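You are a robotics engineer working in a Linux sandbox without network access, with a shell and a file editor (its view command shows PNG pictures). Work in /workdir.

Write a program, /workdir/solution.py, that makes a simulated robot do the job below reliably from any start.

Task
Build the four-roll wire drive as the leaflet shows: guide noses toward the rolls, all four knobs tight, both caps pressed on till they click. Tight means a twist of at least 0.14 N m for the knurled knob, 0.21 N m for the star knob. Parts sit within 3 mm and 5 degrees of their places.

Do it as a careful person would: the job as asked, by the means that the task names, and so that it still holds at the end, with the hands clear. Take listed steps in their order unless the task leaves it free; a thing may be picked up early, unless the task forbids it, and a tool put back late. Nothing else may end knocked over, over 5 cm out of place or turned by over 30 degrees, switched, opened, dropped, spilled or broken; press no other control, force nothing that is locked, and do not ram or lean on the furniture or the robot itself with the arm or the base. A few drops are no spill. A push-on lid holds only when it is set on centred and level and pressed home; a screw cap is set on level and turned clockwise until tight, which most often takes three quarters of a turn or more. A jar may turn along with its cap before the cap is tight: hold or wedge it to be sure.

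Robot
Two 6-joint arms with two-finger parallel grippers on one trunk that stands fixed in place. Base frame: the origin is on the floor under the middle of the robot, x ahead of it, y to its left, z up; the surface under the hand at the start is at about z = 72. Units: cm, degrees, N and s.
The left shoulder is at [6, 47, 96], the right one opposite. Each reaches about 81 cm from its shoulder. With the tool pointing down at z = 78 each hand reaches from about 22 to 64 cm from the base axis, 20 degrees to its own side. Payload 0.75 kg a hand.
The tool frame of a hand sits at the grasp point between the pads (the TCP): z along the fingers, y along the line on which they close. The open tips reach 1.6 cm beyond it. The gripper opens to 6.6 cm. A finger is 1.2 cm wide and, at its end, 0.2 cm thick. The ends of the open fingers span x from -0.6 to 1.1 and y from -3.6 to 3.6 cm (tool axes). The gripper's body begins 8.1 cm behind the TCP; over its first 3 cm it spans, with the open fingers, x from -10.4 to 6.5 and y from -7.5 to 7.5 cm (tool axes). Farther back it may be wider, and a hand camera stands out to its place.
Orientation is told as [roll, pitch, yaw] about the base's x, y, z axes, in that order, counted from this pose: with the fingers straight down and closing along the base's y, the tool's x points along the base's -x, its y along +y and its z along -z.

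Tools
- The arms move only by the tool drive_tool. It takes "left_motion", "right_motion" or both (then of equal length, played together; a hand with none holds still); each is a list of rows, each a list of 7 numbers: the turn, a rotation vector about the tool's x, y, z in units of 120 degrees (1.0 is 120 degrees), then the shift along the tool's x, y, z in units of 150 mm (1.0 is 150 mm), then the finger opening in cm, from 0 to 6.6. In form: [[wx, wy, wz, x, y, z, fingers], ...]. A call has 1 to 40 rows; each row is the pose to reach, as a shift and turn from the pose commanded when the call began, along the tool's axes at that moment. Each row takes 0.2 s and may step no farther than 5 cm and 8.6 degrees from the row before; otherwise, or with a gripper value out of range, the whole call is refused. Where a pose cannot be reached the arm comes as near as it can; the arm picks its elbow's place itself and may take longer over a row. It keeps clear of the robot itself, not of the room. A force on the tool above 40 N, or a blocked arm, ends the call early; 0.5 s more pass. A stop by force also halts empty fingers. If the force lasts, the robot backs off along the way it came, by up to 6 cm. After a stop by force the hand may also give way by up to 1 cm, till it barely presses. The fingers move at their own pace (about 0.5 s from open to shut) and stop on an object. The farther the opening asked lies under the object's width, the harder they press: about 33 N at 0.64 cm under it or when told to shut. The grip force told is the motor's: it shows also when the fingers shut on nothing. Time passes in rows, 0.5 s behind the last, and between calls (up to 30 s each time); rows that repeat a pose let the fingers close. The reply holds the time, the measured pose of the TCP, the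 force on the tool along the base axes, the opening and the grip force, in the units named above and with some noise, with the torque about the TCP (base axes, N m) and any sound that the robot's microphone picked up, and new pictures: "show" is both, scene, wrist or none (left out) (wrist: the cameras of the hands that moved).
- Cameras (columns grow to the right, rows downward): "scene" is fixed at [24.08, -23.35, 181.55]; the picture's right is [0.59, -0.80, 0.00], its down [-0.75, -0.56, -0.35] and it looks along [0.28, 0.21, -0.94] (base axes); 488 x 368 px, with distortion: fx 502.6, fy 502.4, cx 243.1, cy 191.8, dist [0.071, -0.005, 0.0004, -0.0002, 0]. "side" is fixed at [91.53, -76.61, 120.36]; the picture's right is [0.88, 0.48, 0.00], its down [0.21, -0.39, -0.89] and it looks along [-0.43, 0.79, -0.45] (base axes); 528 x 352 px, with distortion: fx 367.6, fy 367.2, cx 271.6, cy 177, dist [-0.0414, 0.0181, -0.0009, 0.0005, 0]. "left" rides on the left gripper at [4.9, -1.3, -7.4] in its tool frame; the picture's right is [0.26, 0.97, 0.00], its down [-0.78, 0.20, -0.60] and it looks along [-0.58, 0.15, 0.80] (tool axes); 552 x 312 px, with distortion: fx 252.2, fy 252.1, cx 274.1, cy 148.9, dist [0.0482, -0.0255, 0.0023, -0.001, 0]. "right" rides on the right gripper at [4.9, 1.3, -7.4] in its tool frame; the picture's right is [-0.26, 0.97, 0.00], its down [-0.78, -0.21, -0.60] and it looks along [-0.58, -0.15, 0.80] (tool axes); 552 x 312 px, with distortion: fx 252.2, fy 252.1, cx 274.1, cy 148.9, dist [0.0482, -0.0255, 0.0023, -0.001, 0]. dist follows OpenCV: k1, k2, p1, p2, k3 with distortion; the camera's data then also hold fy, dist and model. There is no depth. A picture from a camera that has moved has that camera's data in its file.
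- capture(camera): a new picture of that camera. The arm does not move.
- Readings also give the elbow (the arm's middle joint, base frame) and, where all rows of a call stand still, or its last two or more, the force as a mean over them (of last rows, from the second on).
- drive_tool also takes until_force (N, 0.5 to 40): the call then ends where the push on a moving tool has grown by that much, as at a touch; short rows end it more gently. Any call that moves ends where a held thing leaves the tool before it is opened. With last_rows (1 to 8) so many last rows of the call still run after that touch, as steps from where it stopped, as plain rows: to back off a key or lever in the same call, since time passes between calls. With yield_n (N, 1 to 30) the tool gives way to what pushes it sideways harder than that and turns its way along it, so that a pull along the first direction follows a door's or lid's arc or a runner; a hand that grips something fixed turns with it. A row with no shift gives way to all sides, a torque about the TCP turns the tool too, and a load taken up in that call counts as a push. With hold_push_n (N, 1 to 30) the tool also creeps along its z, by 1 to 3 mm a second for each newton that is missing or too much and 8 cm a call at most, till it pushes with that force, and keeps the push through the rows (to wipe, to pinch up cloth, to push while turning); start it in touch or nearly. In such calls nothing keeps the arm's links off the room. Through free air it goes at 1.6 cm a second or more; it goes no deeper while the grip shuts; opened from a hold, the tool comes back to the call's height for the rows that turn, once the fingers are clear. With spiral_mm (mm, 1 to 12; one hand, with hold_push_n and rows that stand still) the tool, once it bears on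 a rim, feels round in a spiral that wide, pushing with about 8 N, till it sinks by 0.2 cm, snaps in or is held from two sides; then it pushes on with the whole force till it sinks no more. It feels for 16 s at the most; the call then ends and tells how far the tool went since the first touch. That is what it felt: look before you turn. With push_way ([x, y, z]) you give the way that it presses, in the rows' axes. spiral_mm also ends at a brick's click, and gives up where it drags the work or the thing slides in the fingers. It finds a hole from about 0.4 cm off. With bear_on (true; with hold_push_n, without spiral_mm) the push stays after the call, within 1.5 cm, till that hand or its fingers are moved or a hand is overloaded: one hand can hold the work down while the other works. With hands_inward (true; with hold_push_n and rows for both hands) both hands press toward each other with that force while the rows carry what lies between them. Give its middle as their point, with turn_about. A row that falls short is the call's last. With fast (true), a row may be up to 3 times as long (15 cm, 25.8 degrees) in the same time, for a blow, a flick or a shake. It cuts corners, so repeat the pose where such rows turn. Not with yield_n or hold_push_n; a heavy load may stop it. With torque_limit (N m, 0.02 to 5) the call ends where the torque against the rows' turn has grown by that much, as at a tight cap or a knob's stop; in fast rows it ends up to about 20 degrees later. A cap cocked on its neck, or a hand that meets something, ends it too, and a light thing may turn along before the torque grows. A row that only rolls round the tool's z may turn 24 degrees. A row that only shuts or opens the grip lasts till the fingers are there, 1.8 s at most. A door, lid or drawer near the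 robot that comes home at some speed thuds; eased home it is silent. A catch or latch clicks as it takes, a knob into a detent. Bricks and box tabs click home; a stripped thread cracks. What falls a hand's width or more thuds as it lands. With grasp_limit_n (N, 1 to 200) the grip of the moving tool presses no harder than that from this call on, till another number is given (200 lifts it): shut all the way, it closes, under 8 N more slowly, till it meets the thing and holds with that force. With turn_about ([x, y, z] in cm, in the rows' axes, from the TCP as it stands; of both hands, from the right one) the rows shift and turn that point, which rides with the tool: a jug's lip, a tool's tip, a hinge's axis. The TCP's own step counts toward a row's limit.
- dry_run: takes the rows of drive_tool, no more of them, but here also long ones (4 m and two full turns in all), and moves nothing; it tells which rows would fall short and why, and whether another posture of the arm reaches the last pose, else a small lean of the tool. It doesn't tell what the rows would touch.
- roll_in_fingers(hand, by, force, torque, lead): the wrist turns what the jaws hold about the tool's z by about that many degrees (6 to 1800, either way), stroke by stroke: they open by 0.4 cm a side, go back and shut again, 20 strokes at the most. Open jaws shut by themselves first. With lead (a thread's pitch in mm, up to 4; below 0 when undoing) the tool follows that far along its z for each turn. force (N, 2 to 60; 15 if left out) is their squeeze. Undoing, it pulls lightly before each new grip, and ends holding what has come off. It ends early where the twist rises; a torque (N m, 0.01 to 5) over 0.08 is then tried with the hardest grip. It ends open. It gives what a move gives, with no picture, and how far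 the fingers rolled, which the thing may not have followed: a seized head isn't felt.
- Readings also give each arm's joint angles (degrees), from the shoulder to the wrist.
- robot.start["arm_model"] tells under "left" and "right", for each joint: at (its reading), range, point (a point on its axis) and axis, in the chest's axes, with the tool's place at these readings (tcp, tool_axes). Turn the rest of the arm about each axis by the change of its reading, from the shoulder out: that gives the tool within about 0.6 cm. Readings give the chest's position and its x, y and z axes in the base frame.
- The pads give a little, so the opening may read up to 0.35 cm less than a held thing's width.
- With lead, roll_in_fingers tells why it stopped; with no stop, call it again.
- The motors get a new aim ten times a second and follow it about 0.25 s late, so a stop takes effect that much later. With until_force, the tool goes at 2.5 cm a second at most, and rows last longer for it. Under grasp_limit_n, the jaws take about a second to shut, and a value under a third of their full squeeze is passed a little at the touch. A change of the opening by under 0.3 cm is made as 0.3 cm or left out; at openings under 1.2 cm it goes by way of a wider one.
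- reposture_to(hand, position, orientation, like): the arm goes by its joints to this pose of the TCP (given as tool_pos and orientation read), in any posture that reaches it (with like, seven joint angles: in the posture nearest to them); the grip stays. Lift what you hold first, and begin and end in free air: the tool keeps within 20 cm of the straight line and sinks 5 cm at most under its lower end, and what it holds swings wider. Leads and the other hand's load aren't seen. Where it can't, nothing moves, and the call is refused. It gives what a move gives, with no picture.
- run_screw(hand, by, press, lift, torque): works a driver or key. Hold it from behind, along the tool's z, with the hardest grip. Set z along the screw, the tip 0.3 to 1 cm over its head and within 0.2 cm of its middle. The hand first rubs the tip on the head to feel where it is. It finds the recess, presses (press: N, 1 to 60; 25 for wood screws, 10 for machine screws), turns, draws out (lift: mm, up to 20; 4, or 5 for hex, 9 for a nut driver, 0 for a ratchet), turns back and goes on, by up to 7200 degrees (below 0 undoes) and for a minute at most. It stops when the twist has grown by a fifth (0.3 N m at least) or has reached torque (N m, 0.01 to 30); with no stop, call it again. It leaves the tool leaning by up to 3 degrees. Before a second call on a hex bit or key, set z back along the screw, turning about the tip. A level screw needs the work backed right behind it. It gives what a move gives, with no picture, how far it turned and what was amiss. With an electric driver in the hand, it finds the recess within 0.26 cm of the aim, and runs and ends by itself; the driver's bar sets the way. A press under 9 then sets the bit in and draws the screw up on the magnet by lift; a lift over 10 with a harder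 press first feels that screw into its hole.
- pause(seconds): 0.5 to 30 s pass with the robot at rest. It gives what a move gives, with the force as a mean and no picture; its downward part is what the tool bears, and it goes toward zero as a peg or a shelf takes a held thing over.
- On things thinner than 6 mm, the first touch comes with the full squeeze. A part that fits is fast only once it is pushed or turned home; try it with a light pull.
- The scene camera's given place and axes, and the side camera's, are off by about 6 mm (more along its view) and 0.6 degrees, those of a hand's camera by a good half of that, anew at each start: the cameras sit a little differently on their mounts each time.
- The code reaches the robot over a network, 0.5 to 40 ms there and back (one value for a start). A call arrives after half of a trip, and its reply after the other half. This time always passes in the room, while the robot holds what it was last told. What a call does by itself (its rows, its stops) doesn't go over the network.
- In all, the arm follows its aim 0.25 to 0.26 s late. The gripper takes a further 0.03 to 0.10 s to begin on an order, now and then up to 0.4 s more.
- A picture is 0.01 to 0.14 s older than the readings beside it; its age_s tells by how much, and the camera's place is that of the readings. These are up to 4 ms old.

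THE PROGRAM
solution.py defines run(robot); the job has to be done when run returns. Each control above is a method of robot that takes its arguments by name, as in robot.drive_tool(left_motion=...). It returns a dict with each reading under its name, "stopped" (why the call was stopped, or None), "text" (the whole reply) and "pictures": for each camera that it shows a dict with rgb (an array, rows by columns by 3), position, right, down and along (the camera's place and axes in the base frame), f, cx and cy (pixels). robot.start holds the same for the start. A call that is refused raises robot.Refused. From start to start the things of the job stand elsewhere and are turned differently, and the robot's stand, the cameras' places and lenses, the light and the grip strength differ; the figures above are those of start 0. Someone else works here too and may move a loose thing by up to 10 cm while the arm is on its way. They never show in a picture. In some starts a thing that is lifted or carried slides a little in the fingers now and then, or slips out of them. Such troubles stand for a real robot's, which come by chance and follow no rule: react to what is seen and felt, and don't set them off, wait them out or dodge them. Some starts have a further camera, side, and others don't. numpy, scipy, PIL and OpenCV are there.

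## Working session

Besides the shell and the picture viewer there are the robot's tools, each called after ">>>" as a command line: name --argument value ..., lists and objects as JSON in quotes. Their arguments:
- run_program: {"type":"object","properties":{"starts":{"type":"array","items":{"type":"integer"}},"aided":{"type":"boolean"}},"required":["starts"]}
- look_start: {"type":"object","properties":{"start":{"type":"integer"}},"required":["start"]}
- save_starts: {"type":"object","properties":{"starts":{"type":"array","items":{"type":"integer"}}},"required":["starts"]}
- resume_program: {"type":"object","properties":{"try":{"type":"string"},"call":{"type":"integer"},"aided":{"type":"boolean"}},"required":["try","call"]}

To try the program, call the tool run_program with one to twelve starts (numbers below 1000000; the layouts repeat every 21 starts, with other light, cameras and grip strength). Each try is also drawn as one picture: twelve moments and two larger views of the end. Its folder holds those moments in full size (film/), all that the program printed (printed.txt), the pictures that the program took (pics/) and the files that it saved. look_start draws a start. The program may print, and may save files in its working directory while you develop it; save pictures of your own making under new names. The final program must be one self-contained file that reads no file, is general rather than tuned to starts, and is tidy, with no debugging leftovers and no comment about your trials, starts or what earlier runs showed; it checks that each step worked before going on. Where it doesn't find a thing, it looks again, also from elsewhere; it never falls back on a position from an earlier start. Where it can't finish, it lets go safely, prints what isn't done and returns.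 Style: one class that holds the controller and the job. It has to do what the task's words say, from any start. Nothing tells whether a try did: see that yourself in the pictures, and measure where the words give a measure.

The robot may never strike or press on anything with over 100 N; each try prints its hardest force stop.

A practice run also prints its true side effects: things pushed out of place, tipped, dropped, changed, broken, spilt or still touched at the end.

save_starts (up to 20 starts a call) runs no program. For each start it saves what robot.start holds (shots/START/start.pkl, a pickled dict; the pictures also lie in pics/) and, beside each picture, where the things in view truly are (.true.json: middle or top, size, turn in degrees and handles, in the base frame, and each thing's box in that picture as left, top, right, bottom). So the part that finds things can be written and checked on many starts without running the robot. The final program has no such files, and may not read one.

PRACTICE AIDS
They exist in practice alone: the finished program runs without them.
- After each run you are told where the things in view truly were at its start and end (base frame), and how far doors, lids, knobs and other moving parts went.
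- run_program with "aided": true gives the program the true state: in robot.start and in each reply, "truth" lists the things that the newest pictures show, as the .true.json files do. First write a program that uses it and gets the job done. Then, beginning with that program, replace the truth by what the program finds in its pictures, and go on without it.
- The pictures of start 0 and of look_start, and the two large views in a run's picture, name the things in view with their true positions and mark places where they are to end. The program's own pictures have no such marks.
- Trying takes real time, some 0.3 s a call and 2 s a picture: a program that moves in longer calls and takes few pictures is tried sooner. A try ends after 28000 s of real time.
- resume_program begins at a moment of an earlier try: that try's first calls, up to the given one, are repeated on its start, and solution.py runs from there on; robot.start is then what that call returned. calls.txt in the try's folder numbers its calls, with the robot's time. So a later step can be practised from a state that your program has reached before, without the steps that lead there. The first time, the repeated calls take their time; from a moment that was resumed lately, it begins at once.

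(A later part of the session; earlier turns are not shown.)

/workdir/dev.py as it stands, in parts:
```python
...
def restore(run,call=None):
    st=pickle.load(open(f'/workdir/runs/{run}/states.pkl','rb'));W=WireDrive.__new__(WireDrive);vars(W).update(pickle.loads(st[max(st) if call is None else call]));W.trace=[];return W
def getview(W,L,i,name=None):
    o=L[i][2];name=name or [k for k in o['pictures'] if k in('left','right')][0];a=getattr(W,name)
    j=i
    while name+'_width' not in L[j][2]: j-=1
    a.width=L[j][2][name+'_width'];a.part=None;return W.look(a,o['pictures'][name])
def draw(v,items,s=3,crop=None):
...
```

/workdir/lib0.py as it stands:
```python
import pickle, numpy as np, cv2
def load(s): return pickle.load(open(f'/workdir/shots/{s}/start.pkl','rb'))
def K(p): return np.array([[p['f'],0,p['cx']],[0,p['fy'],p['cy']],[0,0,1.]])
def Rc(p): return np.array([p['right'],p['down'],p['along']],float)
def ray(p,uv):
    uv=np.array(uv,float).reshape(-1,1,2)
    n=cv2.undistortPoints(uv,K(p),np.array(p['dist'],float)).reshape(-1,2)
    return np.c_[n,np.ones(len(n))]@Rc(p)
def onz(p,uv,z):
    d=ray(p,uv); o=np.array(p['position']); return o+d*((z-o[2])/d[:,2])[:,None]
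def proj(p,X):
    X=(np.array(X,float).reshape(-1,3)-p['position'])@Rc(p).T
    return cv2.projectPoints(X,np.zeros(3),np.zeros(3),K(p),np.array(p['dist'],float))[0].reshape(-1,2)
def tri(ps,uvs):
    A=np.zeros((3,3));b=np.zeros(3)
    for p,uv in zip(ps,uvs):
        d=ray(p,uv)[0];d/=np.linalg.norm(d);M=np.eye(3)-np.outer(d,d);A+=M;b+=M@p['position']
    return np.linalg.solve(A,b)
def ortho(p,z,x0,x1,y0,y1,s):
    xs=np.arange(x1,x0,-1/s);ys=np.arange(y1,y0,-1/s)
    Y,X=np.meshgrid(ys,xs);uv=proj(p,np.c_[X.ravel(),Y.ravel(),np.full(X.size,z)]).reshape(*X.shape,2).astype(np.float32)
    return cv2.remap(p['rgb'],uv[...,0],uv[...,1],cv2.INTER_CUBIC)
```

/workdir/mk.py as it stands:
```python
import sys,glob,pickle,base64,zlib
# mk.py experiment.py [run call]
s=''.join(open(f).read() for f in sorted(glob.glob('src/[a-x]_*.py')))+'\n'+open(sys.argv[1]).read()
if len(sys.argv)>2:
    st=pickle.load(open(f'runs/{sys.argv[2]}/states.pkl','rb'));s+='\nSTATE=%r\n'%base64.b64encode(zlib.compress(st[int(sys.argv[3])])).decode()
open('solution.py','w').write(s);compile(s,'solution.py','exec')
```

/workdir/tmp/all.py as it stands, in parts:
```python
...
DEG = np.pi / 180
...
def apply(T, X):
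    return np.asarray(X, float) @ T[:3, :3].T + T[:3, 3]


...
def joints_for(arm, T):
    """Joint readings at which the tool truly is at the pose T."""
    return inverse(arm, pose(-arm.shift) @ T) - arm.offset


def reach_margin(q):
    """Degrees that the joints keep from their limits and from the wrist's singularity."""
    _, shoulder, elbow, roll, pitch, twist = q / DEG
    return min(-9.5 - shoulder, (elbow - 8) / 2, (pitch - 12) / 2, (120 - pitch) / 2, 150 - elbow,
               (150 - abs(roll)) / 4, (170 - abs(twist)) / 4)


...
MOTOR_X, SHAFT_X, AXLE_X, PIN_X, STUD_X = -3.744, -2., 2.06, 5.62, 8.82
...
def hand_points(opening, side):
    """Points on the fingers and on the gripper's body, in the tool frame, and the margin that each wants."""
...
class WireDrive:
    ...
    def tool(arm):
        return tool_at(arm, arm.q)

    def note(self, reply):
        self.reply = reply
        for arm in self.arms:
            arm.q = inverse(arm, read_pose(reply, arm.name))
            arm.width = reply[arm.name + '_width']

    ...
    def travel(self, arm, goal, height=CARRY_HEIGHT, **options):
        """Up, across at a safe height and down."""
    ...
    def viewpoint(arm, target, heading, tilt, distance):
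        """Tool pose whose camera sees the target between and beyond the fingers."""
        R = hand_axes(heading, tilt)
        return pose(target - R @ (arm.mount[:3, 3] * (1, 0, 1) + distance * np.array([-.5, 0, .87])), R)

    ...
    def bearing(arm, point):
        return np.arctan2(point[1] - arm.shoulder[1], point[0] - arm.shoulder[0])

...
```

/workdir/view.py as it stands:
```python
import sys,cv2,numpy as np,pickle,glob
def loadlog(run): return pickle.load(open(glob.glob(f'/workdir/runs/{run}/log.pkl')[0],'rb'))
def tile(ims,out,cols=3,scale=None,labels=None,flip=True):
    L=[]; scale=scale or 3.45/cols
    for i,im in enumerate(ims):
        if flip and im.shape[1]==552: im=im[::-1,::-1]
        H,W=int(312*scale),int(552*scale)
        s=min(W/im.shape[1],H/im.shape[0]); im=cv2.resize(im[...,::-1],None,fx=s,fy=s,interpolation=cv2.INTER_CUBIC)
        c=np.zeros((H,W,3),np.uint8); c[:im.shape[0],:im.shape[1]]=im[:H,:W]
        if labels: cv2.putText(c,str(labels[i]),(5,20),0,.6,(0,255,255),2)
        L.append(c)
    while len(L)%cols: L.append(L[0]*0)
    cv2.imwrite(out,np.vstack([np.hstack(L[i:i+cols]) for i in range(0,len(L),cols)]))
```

View /workdir/start0/pics/000_scene.png

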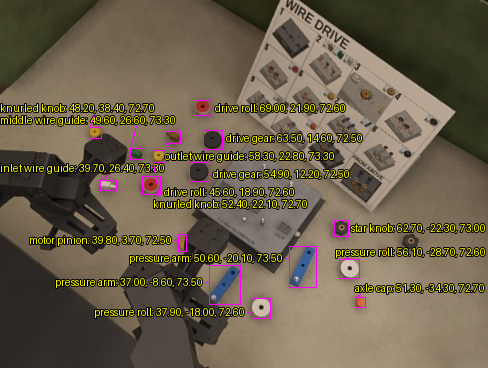

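View /workdir/start0/pics/000_side.png

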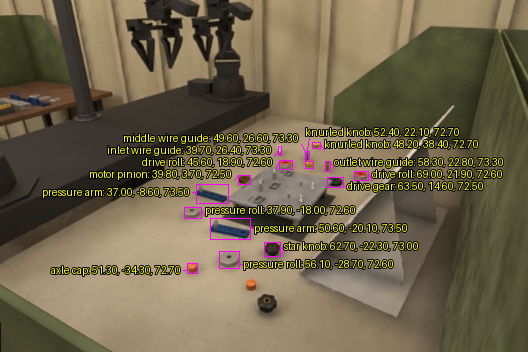

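```bash
cd /workdir && cat > exp2.py <<'EOF'
def experiment(R,W):
    a=[a for a in W.arms if a.part][0];b=[x for x in W.arms if x is not a][0]
    p=(W.tool(a)@a.held)[:3,3]
    for tilt,dist in ((20,26),(32,22),(8,22)):
        T=W.viewpoint(b,p,W.bearing(b,p),tilt*DEG,dist)
        print(reach_margin(joints_for(b,T)))
        W.travel(b,T,0.,grips=6.6,rest=2,show='wrist')
EOF
python mk.py exp2.py 010_start1 44; python -c "
import pickle
s=pickle.load(open('shots/0/start.pkl','rb'))
print(s['arm_model']['left']['range'])"
```

```text
[[-175.0, 175.0], [-104.0, 70.0], [0.0, 0.0], [2.0, 178.0], [-175.0, 175.0], [-105.0, 126.0], [-175.0, 175.0]]
```

>>> resume_program --try "010_start1" --call 44 --aided true

```text
start 1: the program ran to its end; ended at 152 s after 3 calls; force stops 0; side effects: wd pinion is still touched; picture: runs/011_start1/film.png
truly, at the start (base frame, cm): motor pinion middle [41.4, 8.5, 72.5], turned -122.0 degrees; inlet wire guide middle [47.3, 25.6, 73.3], turned -117.0 degrees; middle wire guide middle [60.6, 30.2, 73.3], turned -117.0 degrees; outlet wire guide middle [66.7, 23.1, 73.3], turned -84.0 degrees; drive gear middle [49.9, 10.0, 72.5], turned -122.0 degrees; drive roll middle [43.2, 18.1, 72.6], turned -63.0 degrees; pressure arm middle [47.0, -19.7, 73.5], turned -68.0 degrees; pressure roll middle [35.5, -19.2, 72.6], turned -80.0 degrees; drive gear middle [62.7, 13.2, 72.5], turned -70.0 degrees; drive roll middle [54.3, 19.3, 72.6], turned -70.0 degrees; pressure arm middle [64.7, -21.9, 73.5], turned -74.0 degrees; pressure roll middle [44.2, -29.6, 72.6], turned -91.0 degrees; knurled knob middle [62.6, 21.3, 72.7], turned -111.0 degrees; star knob middle [55.2, -23.8, 73.0], turned -91.0 degrees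; axle cap middle [58.3, -38.9, 72.7], turned -80.0 degrees; knurled knob middle [46.9, 32.0, 72.7], turned -106.0 degrees
truly, at the end (base frame, cm): motor pinion middle [50.9, -5.3, 79.9], turned -148.0 degrees; inlet wire guide middle [53.8, 3.0, 79.0], turned -84.0 degrees; middle wire guide middle [60.6, 30.2, 73.3], turned -117.0 degrees; outlet wire guide middle [66.7, 23.1, 73.3], turned -84.0 degrees; drive gear middle [49.9, 10.0, 72.5], turned -122.0 degrees; drive roll middle [43.2, 18.1, 72.6], turned -63.0 degrees; pressure arm middle [47.0, -19.7, 73.5], turned -68.0 degrees; pressure roll middle [35.5, -19.2, 72.6], turned -80.0 degrees; drive gear middle [62.7, 13.2, 72.5], turned -70.0 degrees; drive roll middle [54.3, 19.3, 72.6], turned -70.0 degrees; pressure arm middle [64.7, -21.9, 73.5], turned -74.0 degrees; pressure roll middle [44.2, -29.6, 72.6], turned -91.0 degrees; knurled knob middle [62.6, 21.3, 72.7], turned -111.0 degrees; star knob middle [55.2, -23.8, 73.0], turned -91.0 degrees; axle cap middle [58.3, -38.9, 72.7], turned -80.0 degrees; knurled knob middle [46.9, 32.0, 72.7], turned -106.0 degrees
21.950592909842094
9.423394108361888
3.1895917129513762
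  [3] stopped: None ['left hand out of reach, approached as far as the arm can: row 9 (row 9: the arm would meet the other arm; short by 0.3 cm and 1.0 degrees)']
```

```bash
cd /workdir && cat > t30.py <<'EOF'
from dev import *
L=loadlog('011_start1');W=restore('010_start1',44)
ims=[]
for i in (1,2,3):
    v=getview(W,L,i,'left');ims.append(draw(v,[],1.7))
    ims.append(draw(v,[],6,(apply(W.plate,(MOTOR_X,0,2)),265))[:530,:530])
    ims[-2]=np.hstack([ims[-2][:530],ims.pop()])
cv2.imwrite('tmp/a.png',np.vstack(ims)[...,::-1])
EOF
python t30.py
```

```text
Traceback (most recent call last):
  File "/workdir/t30.py", line 7, in <module>
    ims[-2]=np.hstack([ims[-2][:530],ims.pop()])
    ~~~^^^^
IndexError: list assignment index out of range
```

View /workdir/tmp/a.png

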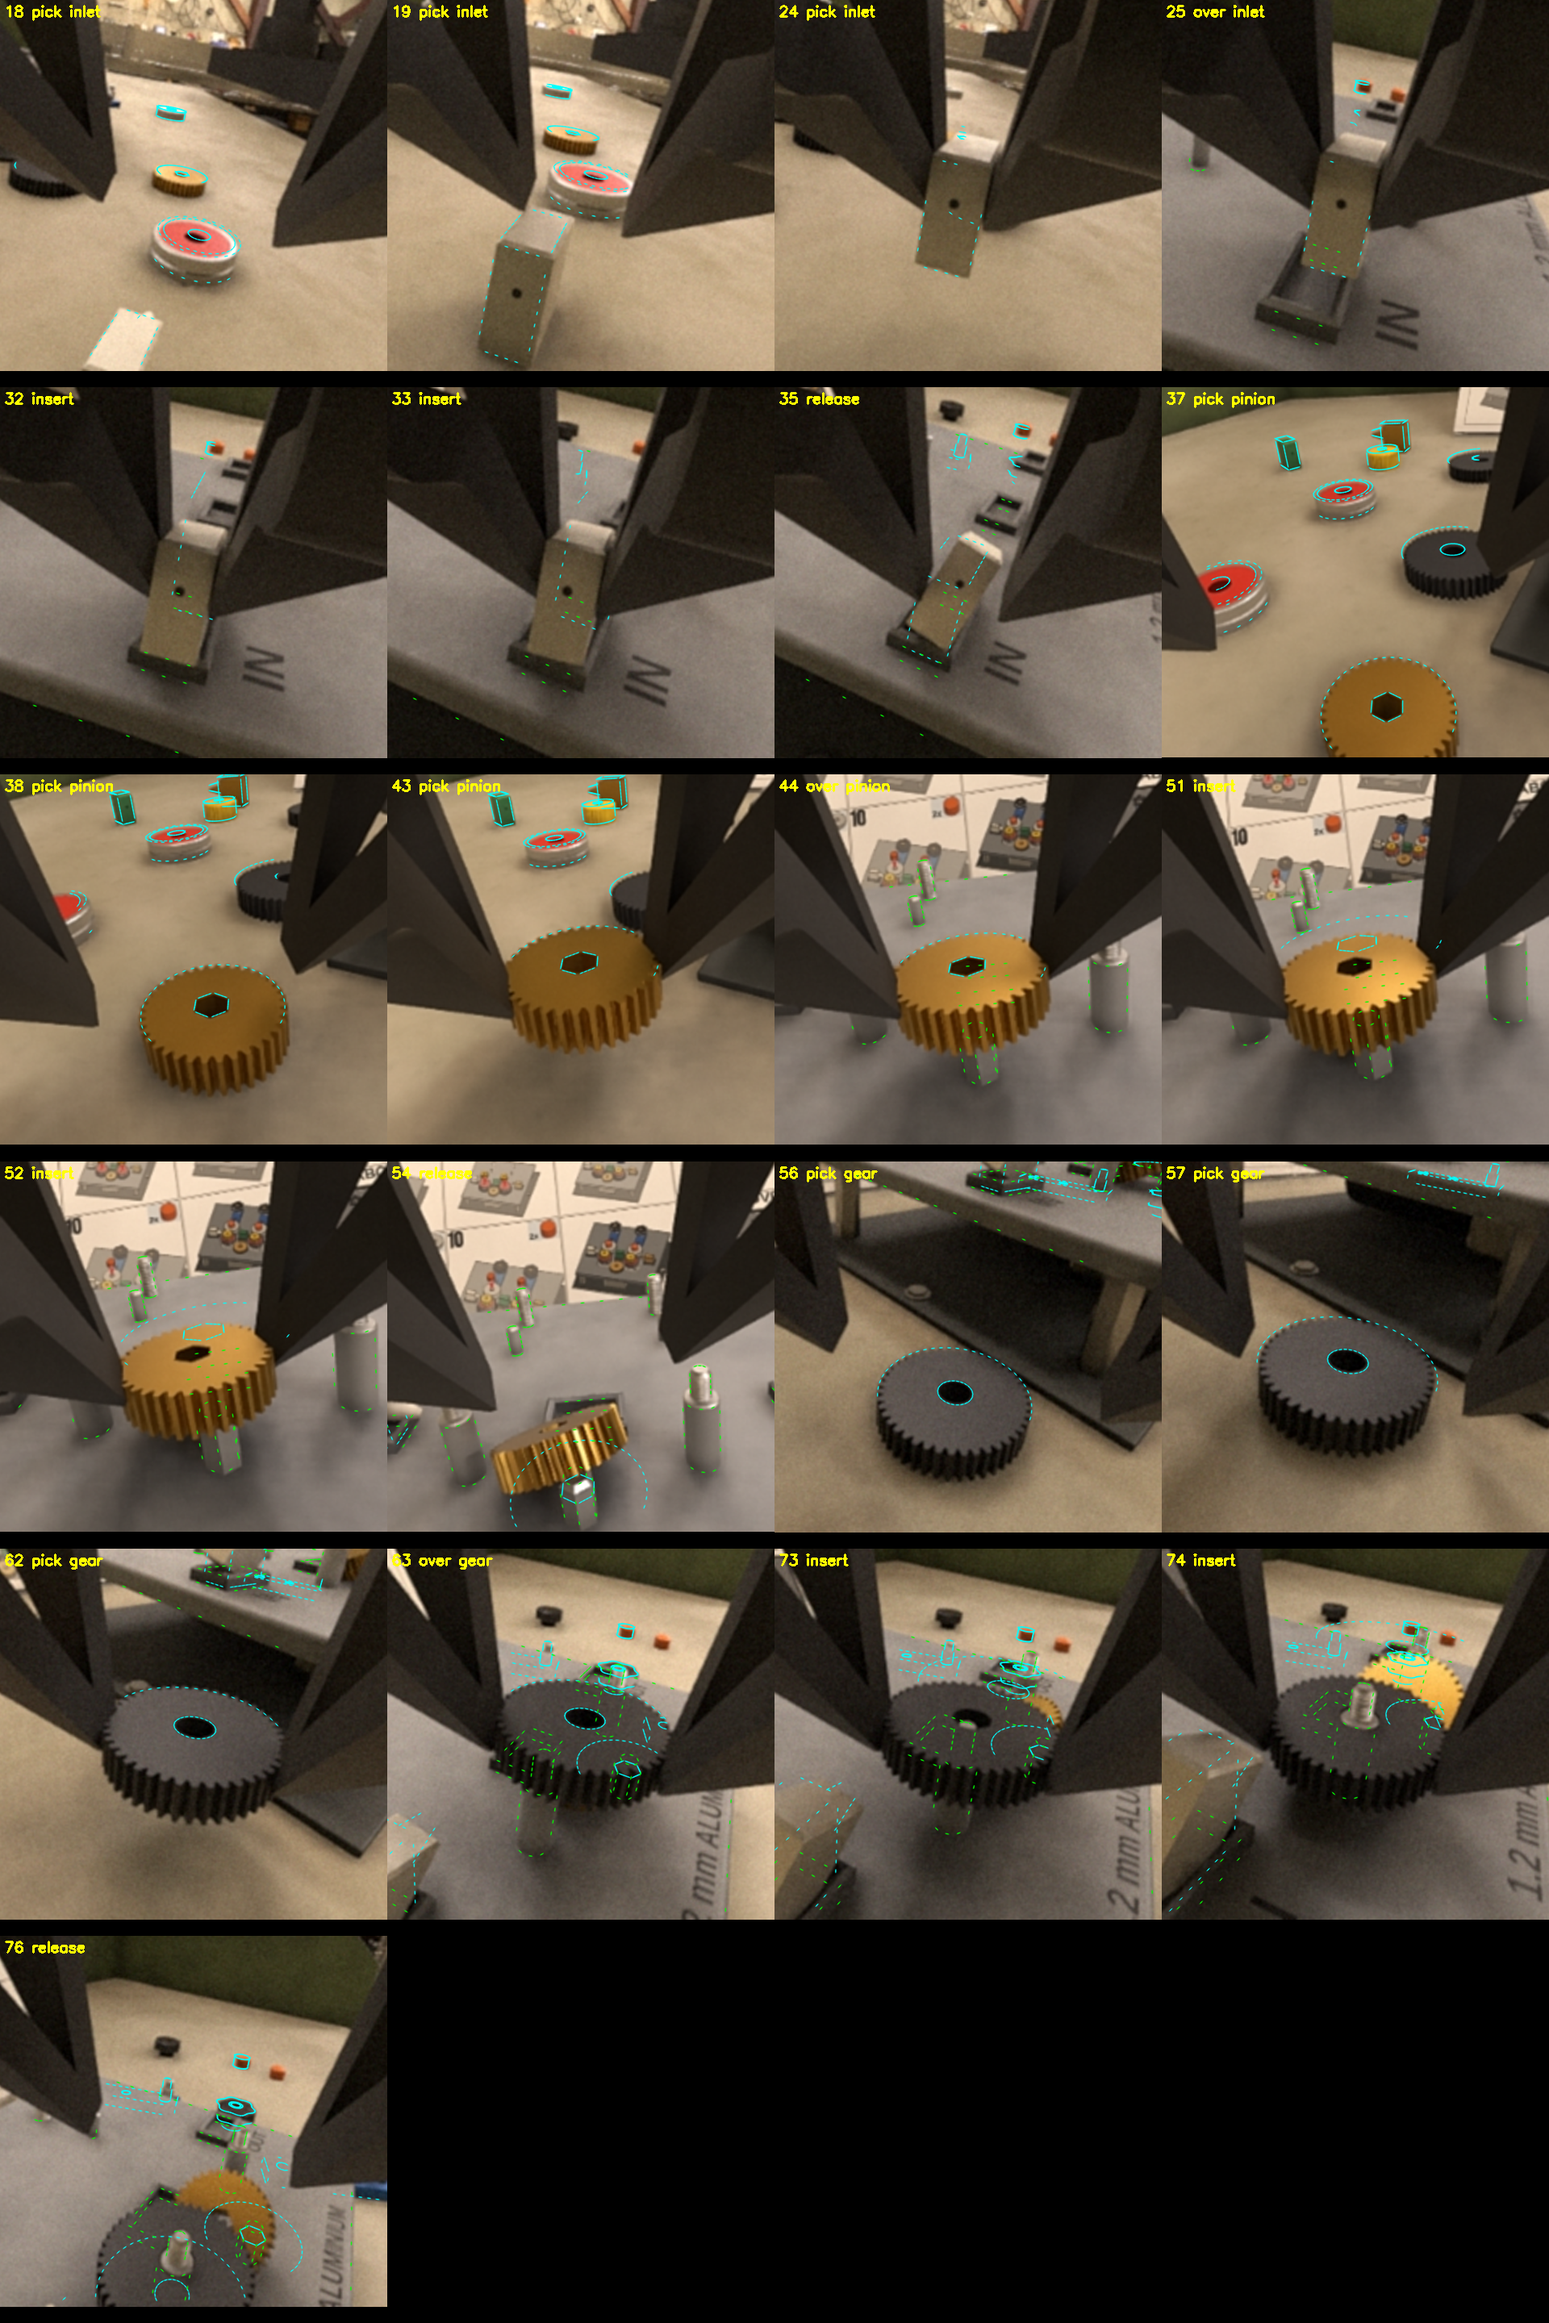

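```bash
cd /workdir && cat > t30.py <<'EOF'
from dev import *
L=loadlog('011_start1');W=restore('010_start1',44)
ims=[]
for i in (1,2,3):
    v=getview(W,L,i,'left');A=draw(v,[],1.7)[:530];B=draw(v,[],6,(apply(W.plate,(MOTOR_X,0,2)),265))[:530,:530]
    ims.append(np.hstack([A,B]))
cv2.imwrite('tmp/a.png',np.vstack(ims)[...,::-1])
EOF
python t30.py
```

```text
(no output)
```

View /workdir/tmp/a.png

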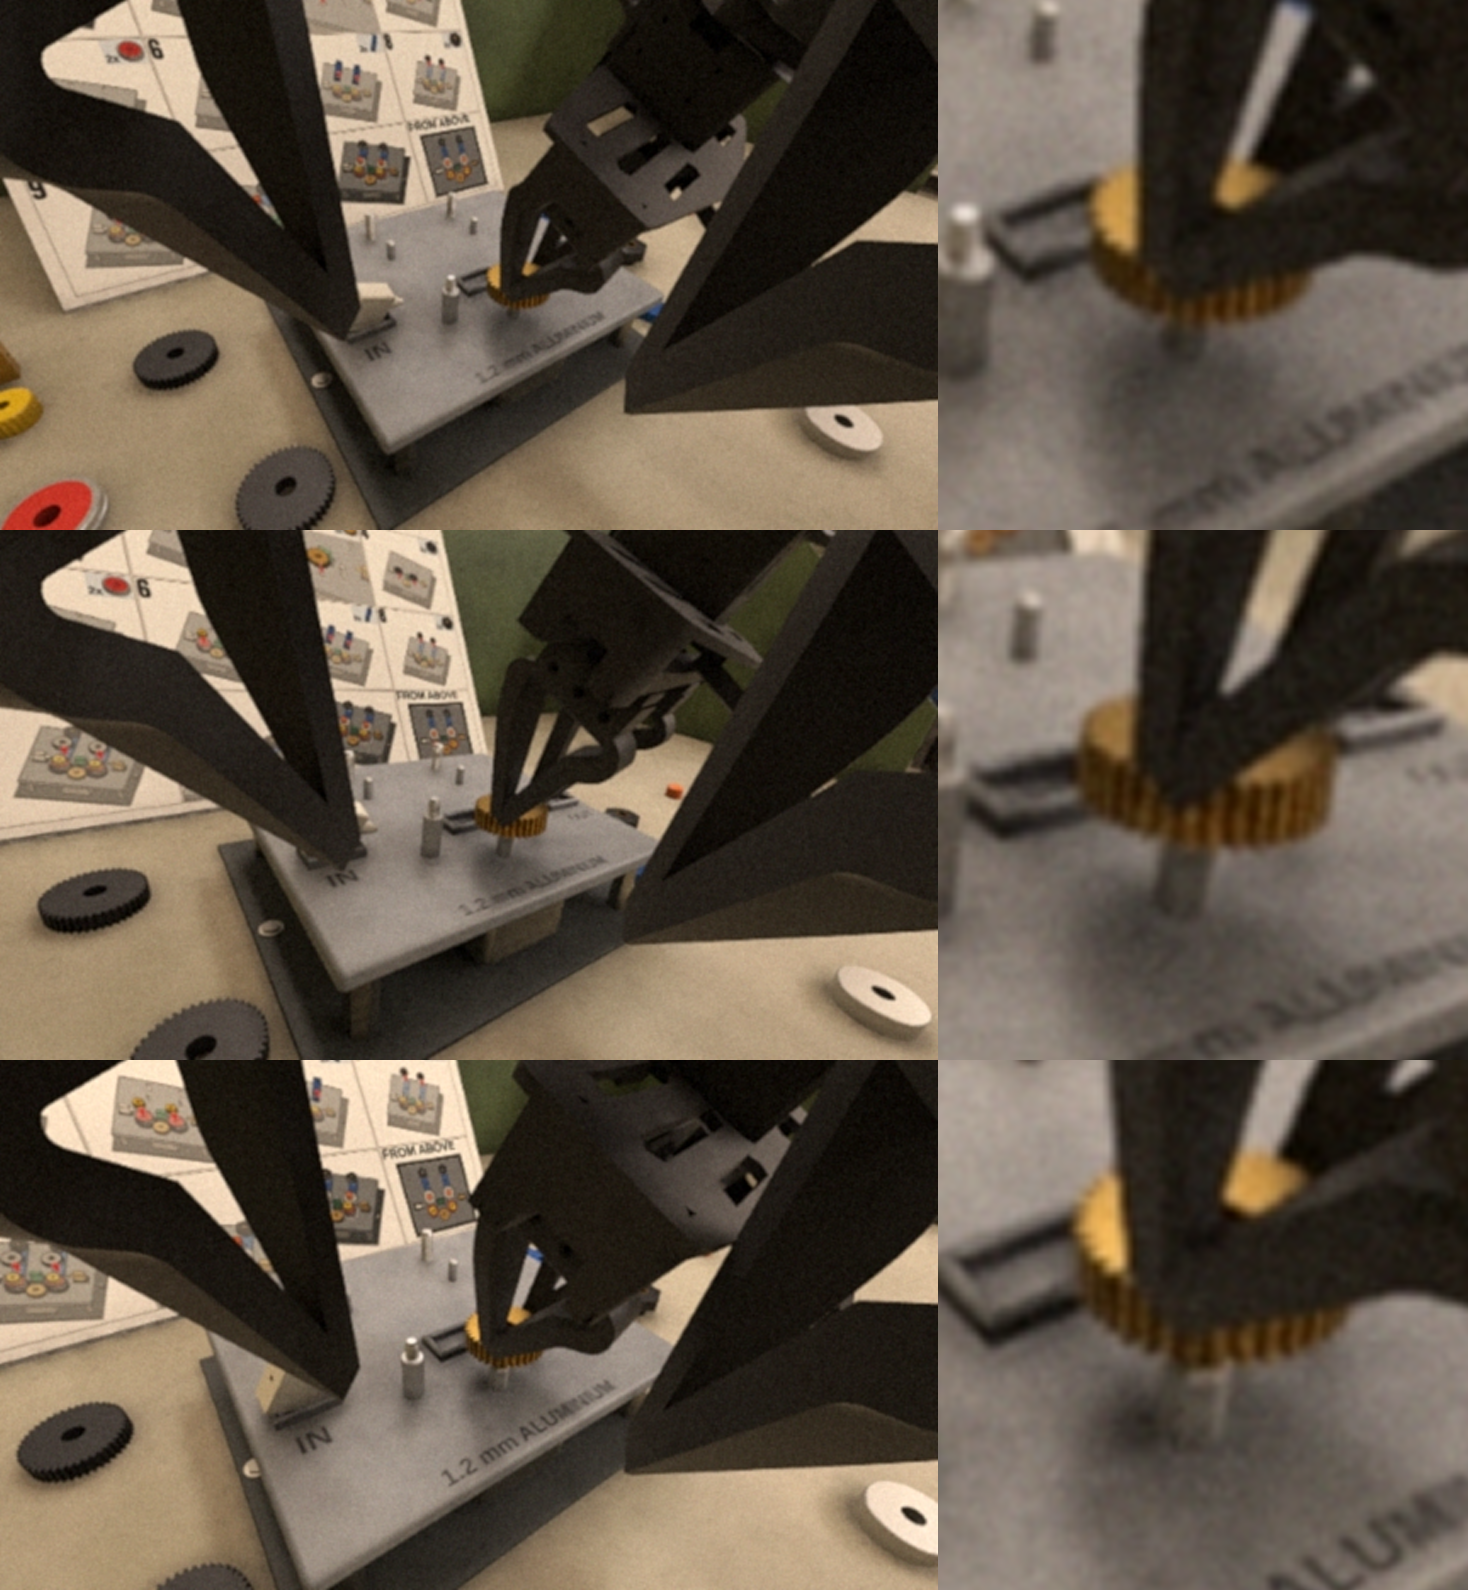

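```bash
cd /workdir && cat > t31.py <<'EOF'
from dev import *
from scipy.spatial.distance import cdist
L=loadlog('011_start1');W=restore('010_start1',44)
for i in (1,2,3):
    W.note(L[i][2]);P=[apply(W.tool(a),hand_points(a.width,a.side)[0]) for a in W.arms]
    print(cdist(*P).min(),[W.tool(a)[:3,3] for a in W.arms],[apply(W.tool(a),(0,0,-20)) for a in W.arms])
    a,b=[apply(W.tool(a),np.c_[np.zeros((21,2)),-np.arange(21)]) for a in W.arms];D=cdist(a,b);print(D.min(),np.unravel_index(D.argmin(),D.shape))
EOF
python t31.py; cat t24.py; cat runs/010_start1/calls.txt | sed -n 1,40p
```

```text
2.2640148602613532 [array([42.02,  5.12, 88.98]), array([50.14, -5.23, 81.66])] [array([ 37.90,   9.64, 108.03]), array([40.58, -8.46, 98.92])]
12.416549579497948 (np.int64(0), np.int64(9))
2.3572889795286978 [array([42.61,  4.13, 84.77]), array([50.14, -5.26, 81.61])] [array([ 36.06,  11.69, 102.09]), array([40.60, -8.48, 98.89])]
11.477728056973048 (np.int64(0), np.int64(5))
0.5507966853836112 [array([45.13,  0.89, 85.96]), array([50.82, -5.99, 81.55])] [array([ 41.57,   4.89, 105.23]), array([41.24, -9.09, 98.83])]
8.330832816323607 (np.int64(0), np.int64(5))
from dev import *
import lib0,json,time
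def world(s):
    st=lib0.load(s);W=WireDrive(SimpleNamespace(start=st))
    tr=json.load(open(f'shots/{s}/pics/000_scene.true.json'));tr=tr if isinstance(tr,list) else tr.get('things',tr)
    W.parts=[SimpleNamespace(kind=KIND[t['name']],T=truepose(t),placed=False) for t in tr if t['name'] in KIND]
    W.plate=flat(54,5.5 if s%21 in(3,15) else -4.5,77.42);return W
if __name__=='__main__':
  for s in (1,3,12):
    W=world(s);print('start',s)
    for name,slot in STEPS:
        ps=[p for p in W.parts if p.kind==name and not p.placed];goal=W.plate@pose(slot)
        if not ps: print(name,'missing');continue
        t0=time.time();p=ps[0];m=W.plan_move(p,[goal],W.arms)
        print(name,p.T[:2,3],'merit %.2f'%m.merit,*((m.arm.name,round(m.tilt/DEG),round(yaw_of(m.pick@pose(R=DOWN_AXES))/DEG),round(yaw_of(m.put@pose(R=DOWN_AXES))/DEG)) if m.merit>-9 else ()),'%.1fs'%(time.time()-t0))
        p.T=goal;p.placed=True
1 3.1 s drive_tool
2 6.5 s drive_tool
3 6.5 s capture
4 12.0 s drive_tool
5 15.1 s drive_tool
6 18.6 s drive_tool
7 22.6 s drive_tool
8 25.8 s drive_tool
9 30.2 s drive_tool
10 36.3 s drive_tool
11 41.0 s drive_tool
12 44.3 s drive_tool
13 47.8 s drive_tool
14 52.0 s drive_tool
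15 55.5 s drive_tool
16 60.0 s drive_tool
17 65.4 s drive_tool
18 72.5 s drive_tool
19 73.8 s drive_tool
20 76.4 s drive_tool
21 78.9 s drive_tool
22 80.6 s drive_tool
23 81.7 s drive_tool
24 83.2 s drive_tool
25 88.4 s drive_tool
26 90.7 s drive_tool
27 91.6 s drive_tool
28 92.6 s drive_tool
29 93.6 s drive_tool
30 94.3 s drive_tool
31 95.0 s drive_tool
32 95.0 s capture
33 111.7 s drive_tool
34 112.8 s drive_tool
35 114.5 s drive_tool
36 121.4 s drive_tool
37 127.9 s drive_tool
38 129.5 s drive_tool
39 132.0 s drive_tool
40 134.6 s drive_tool
```

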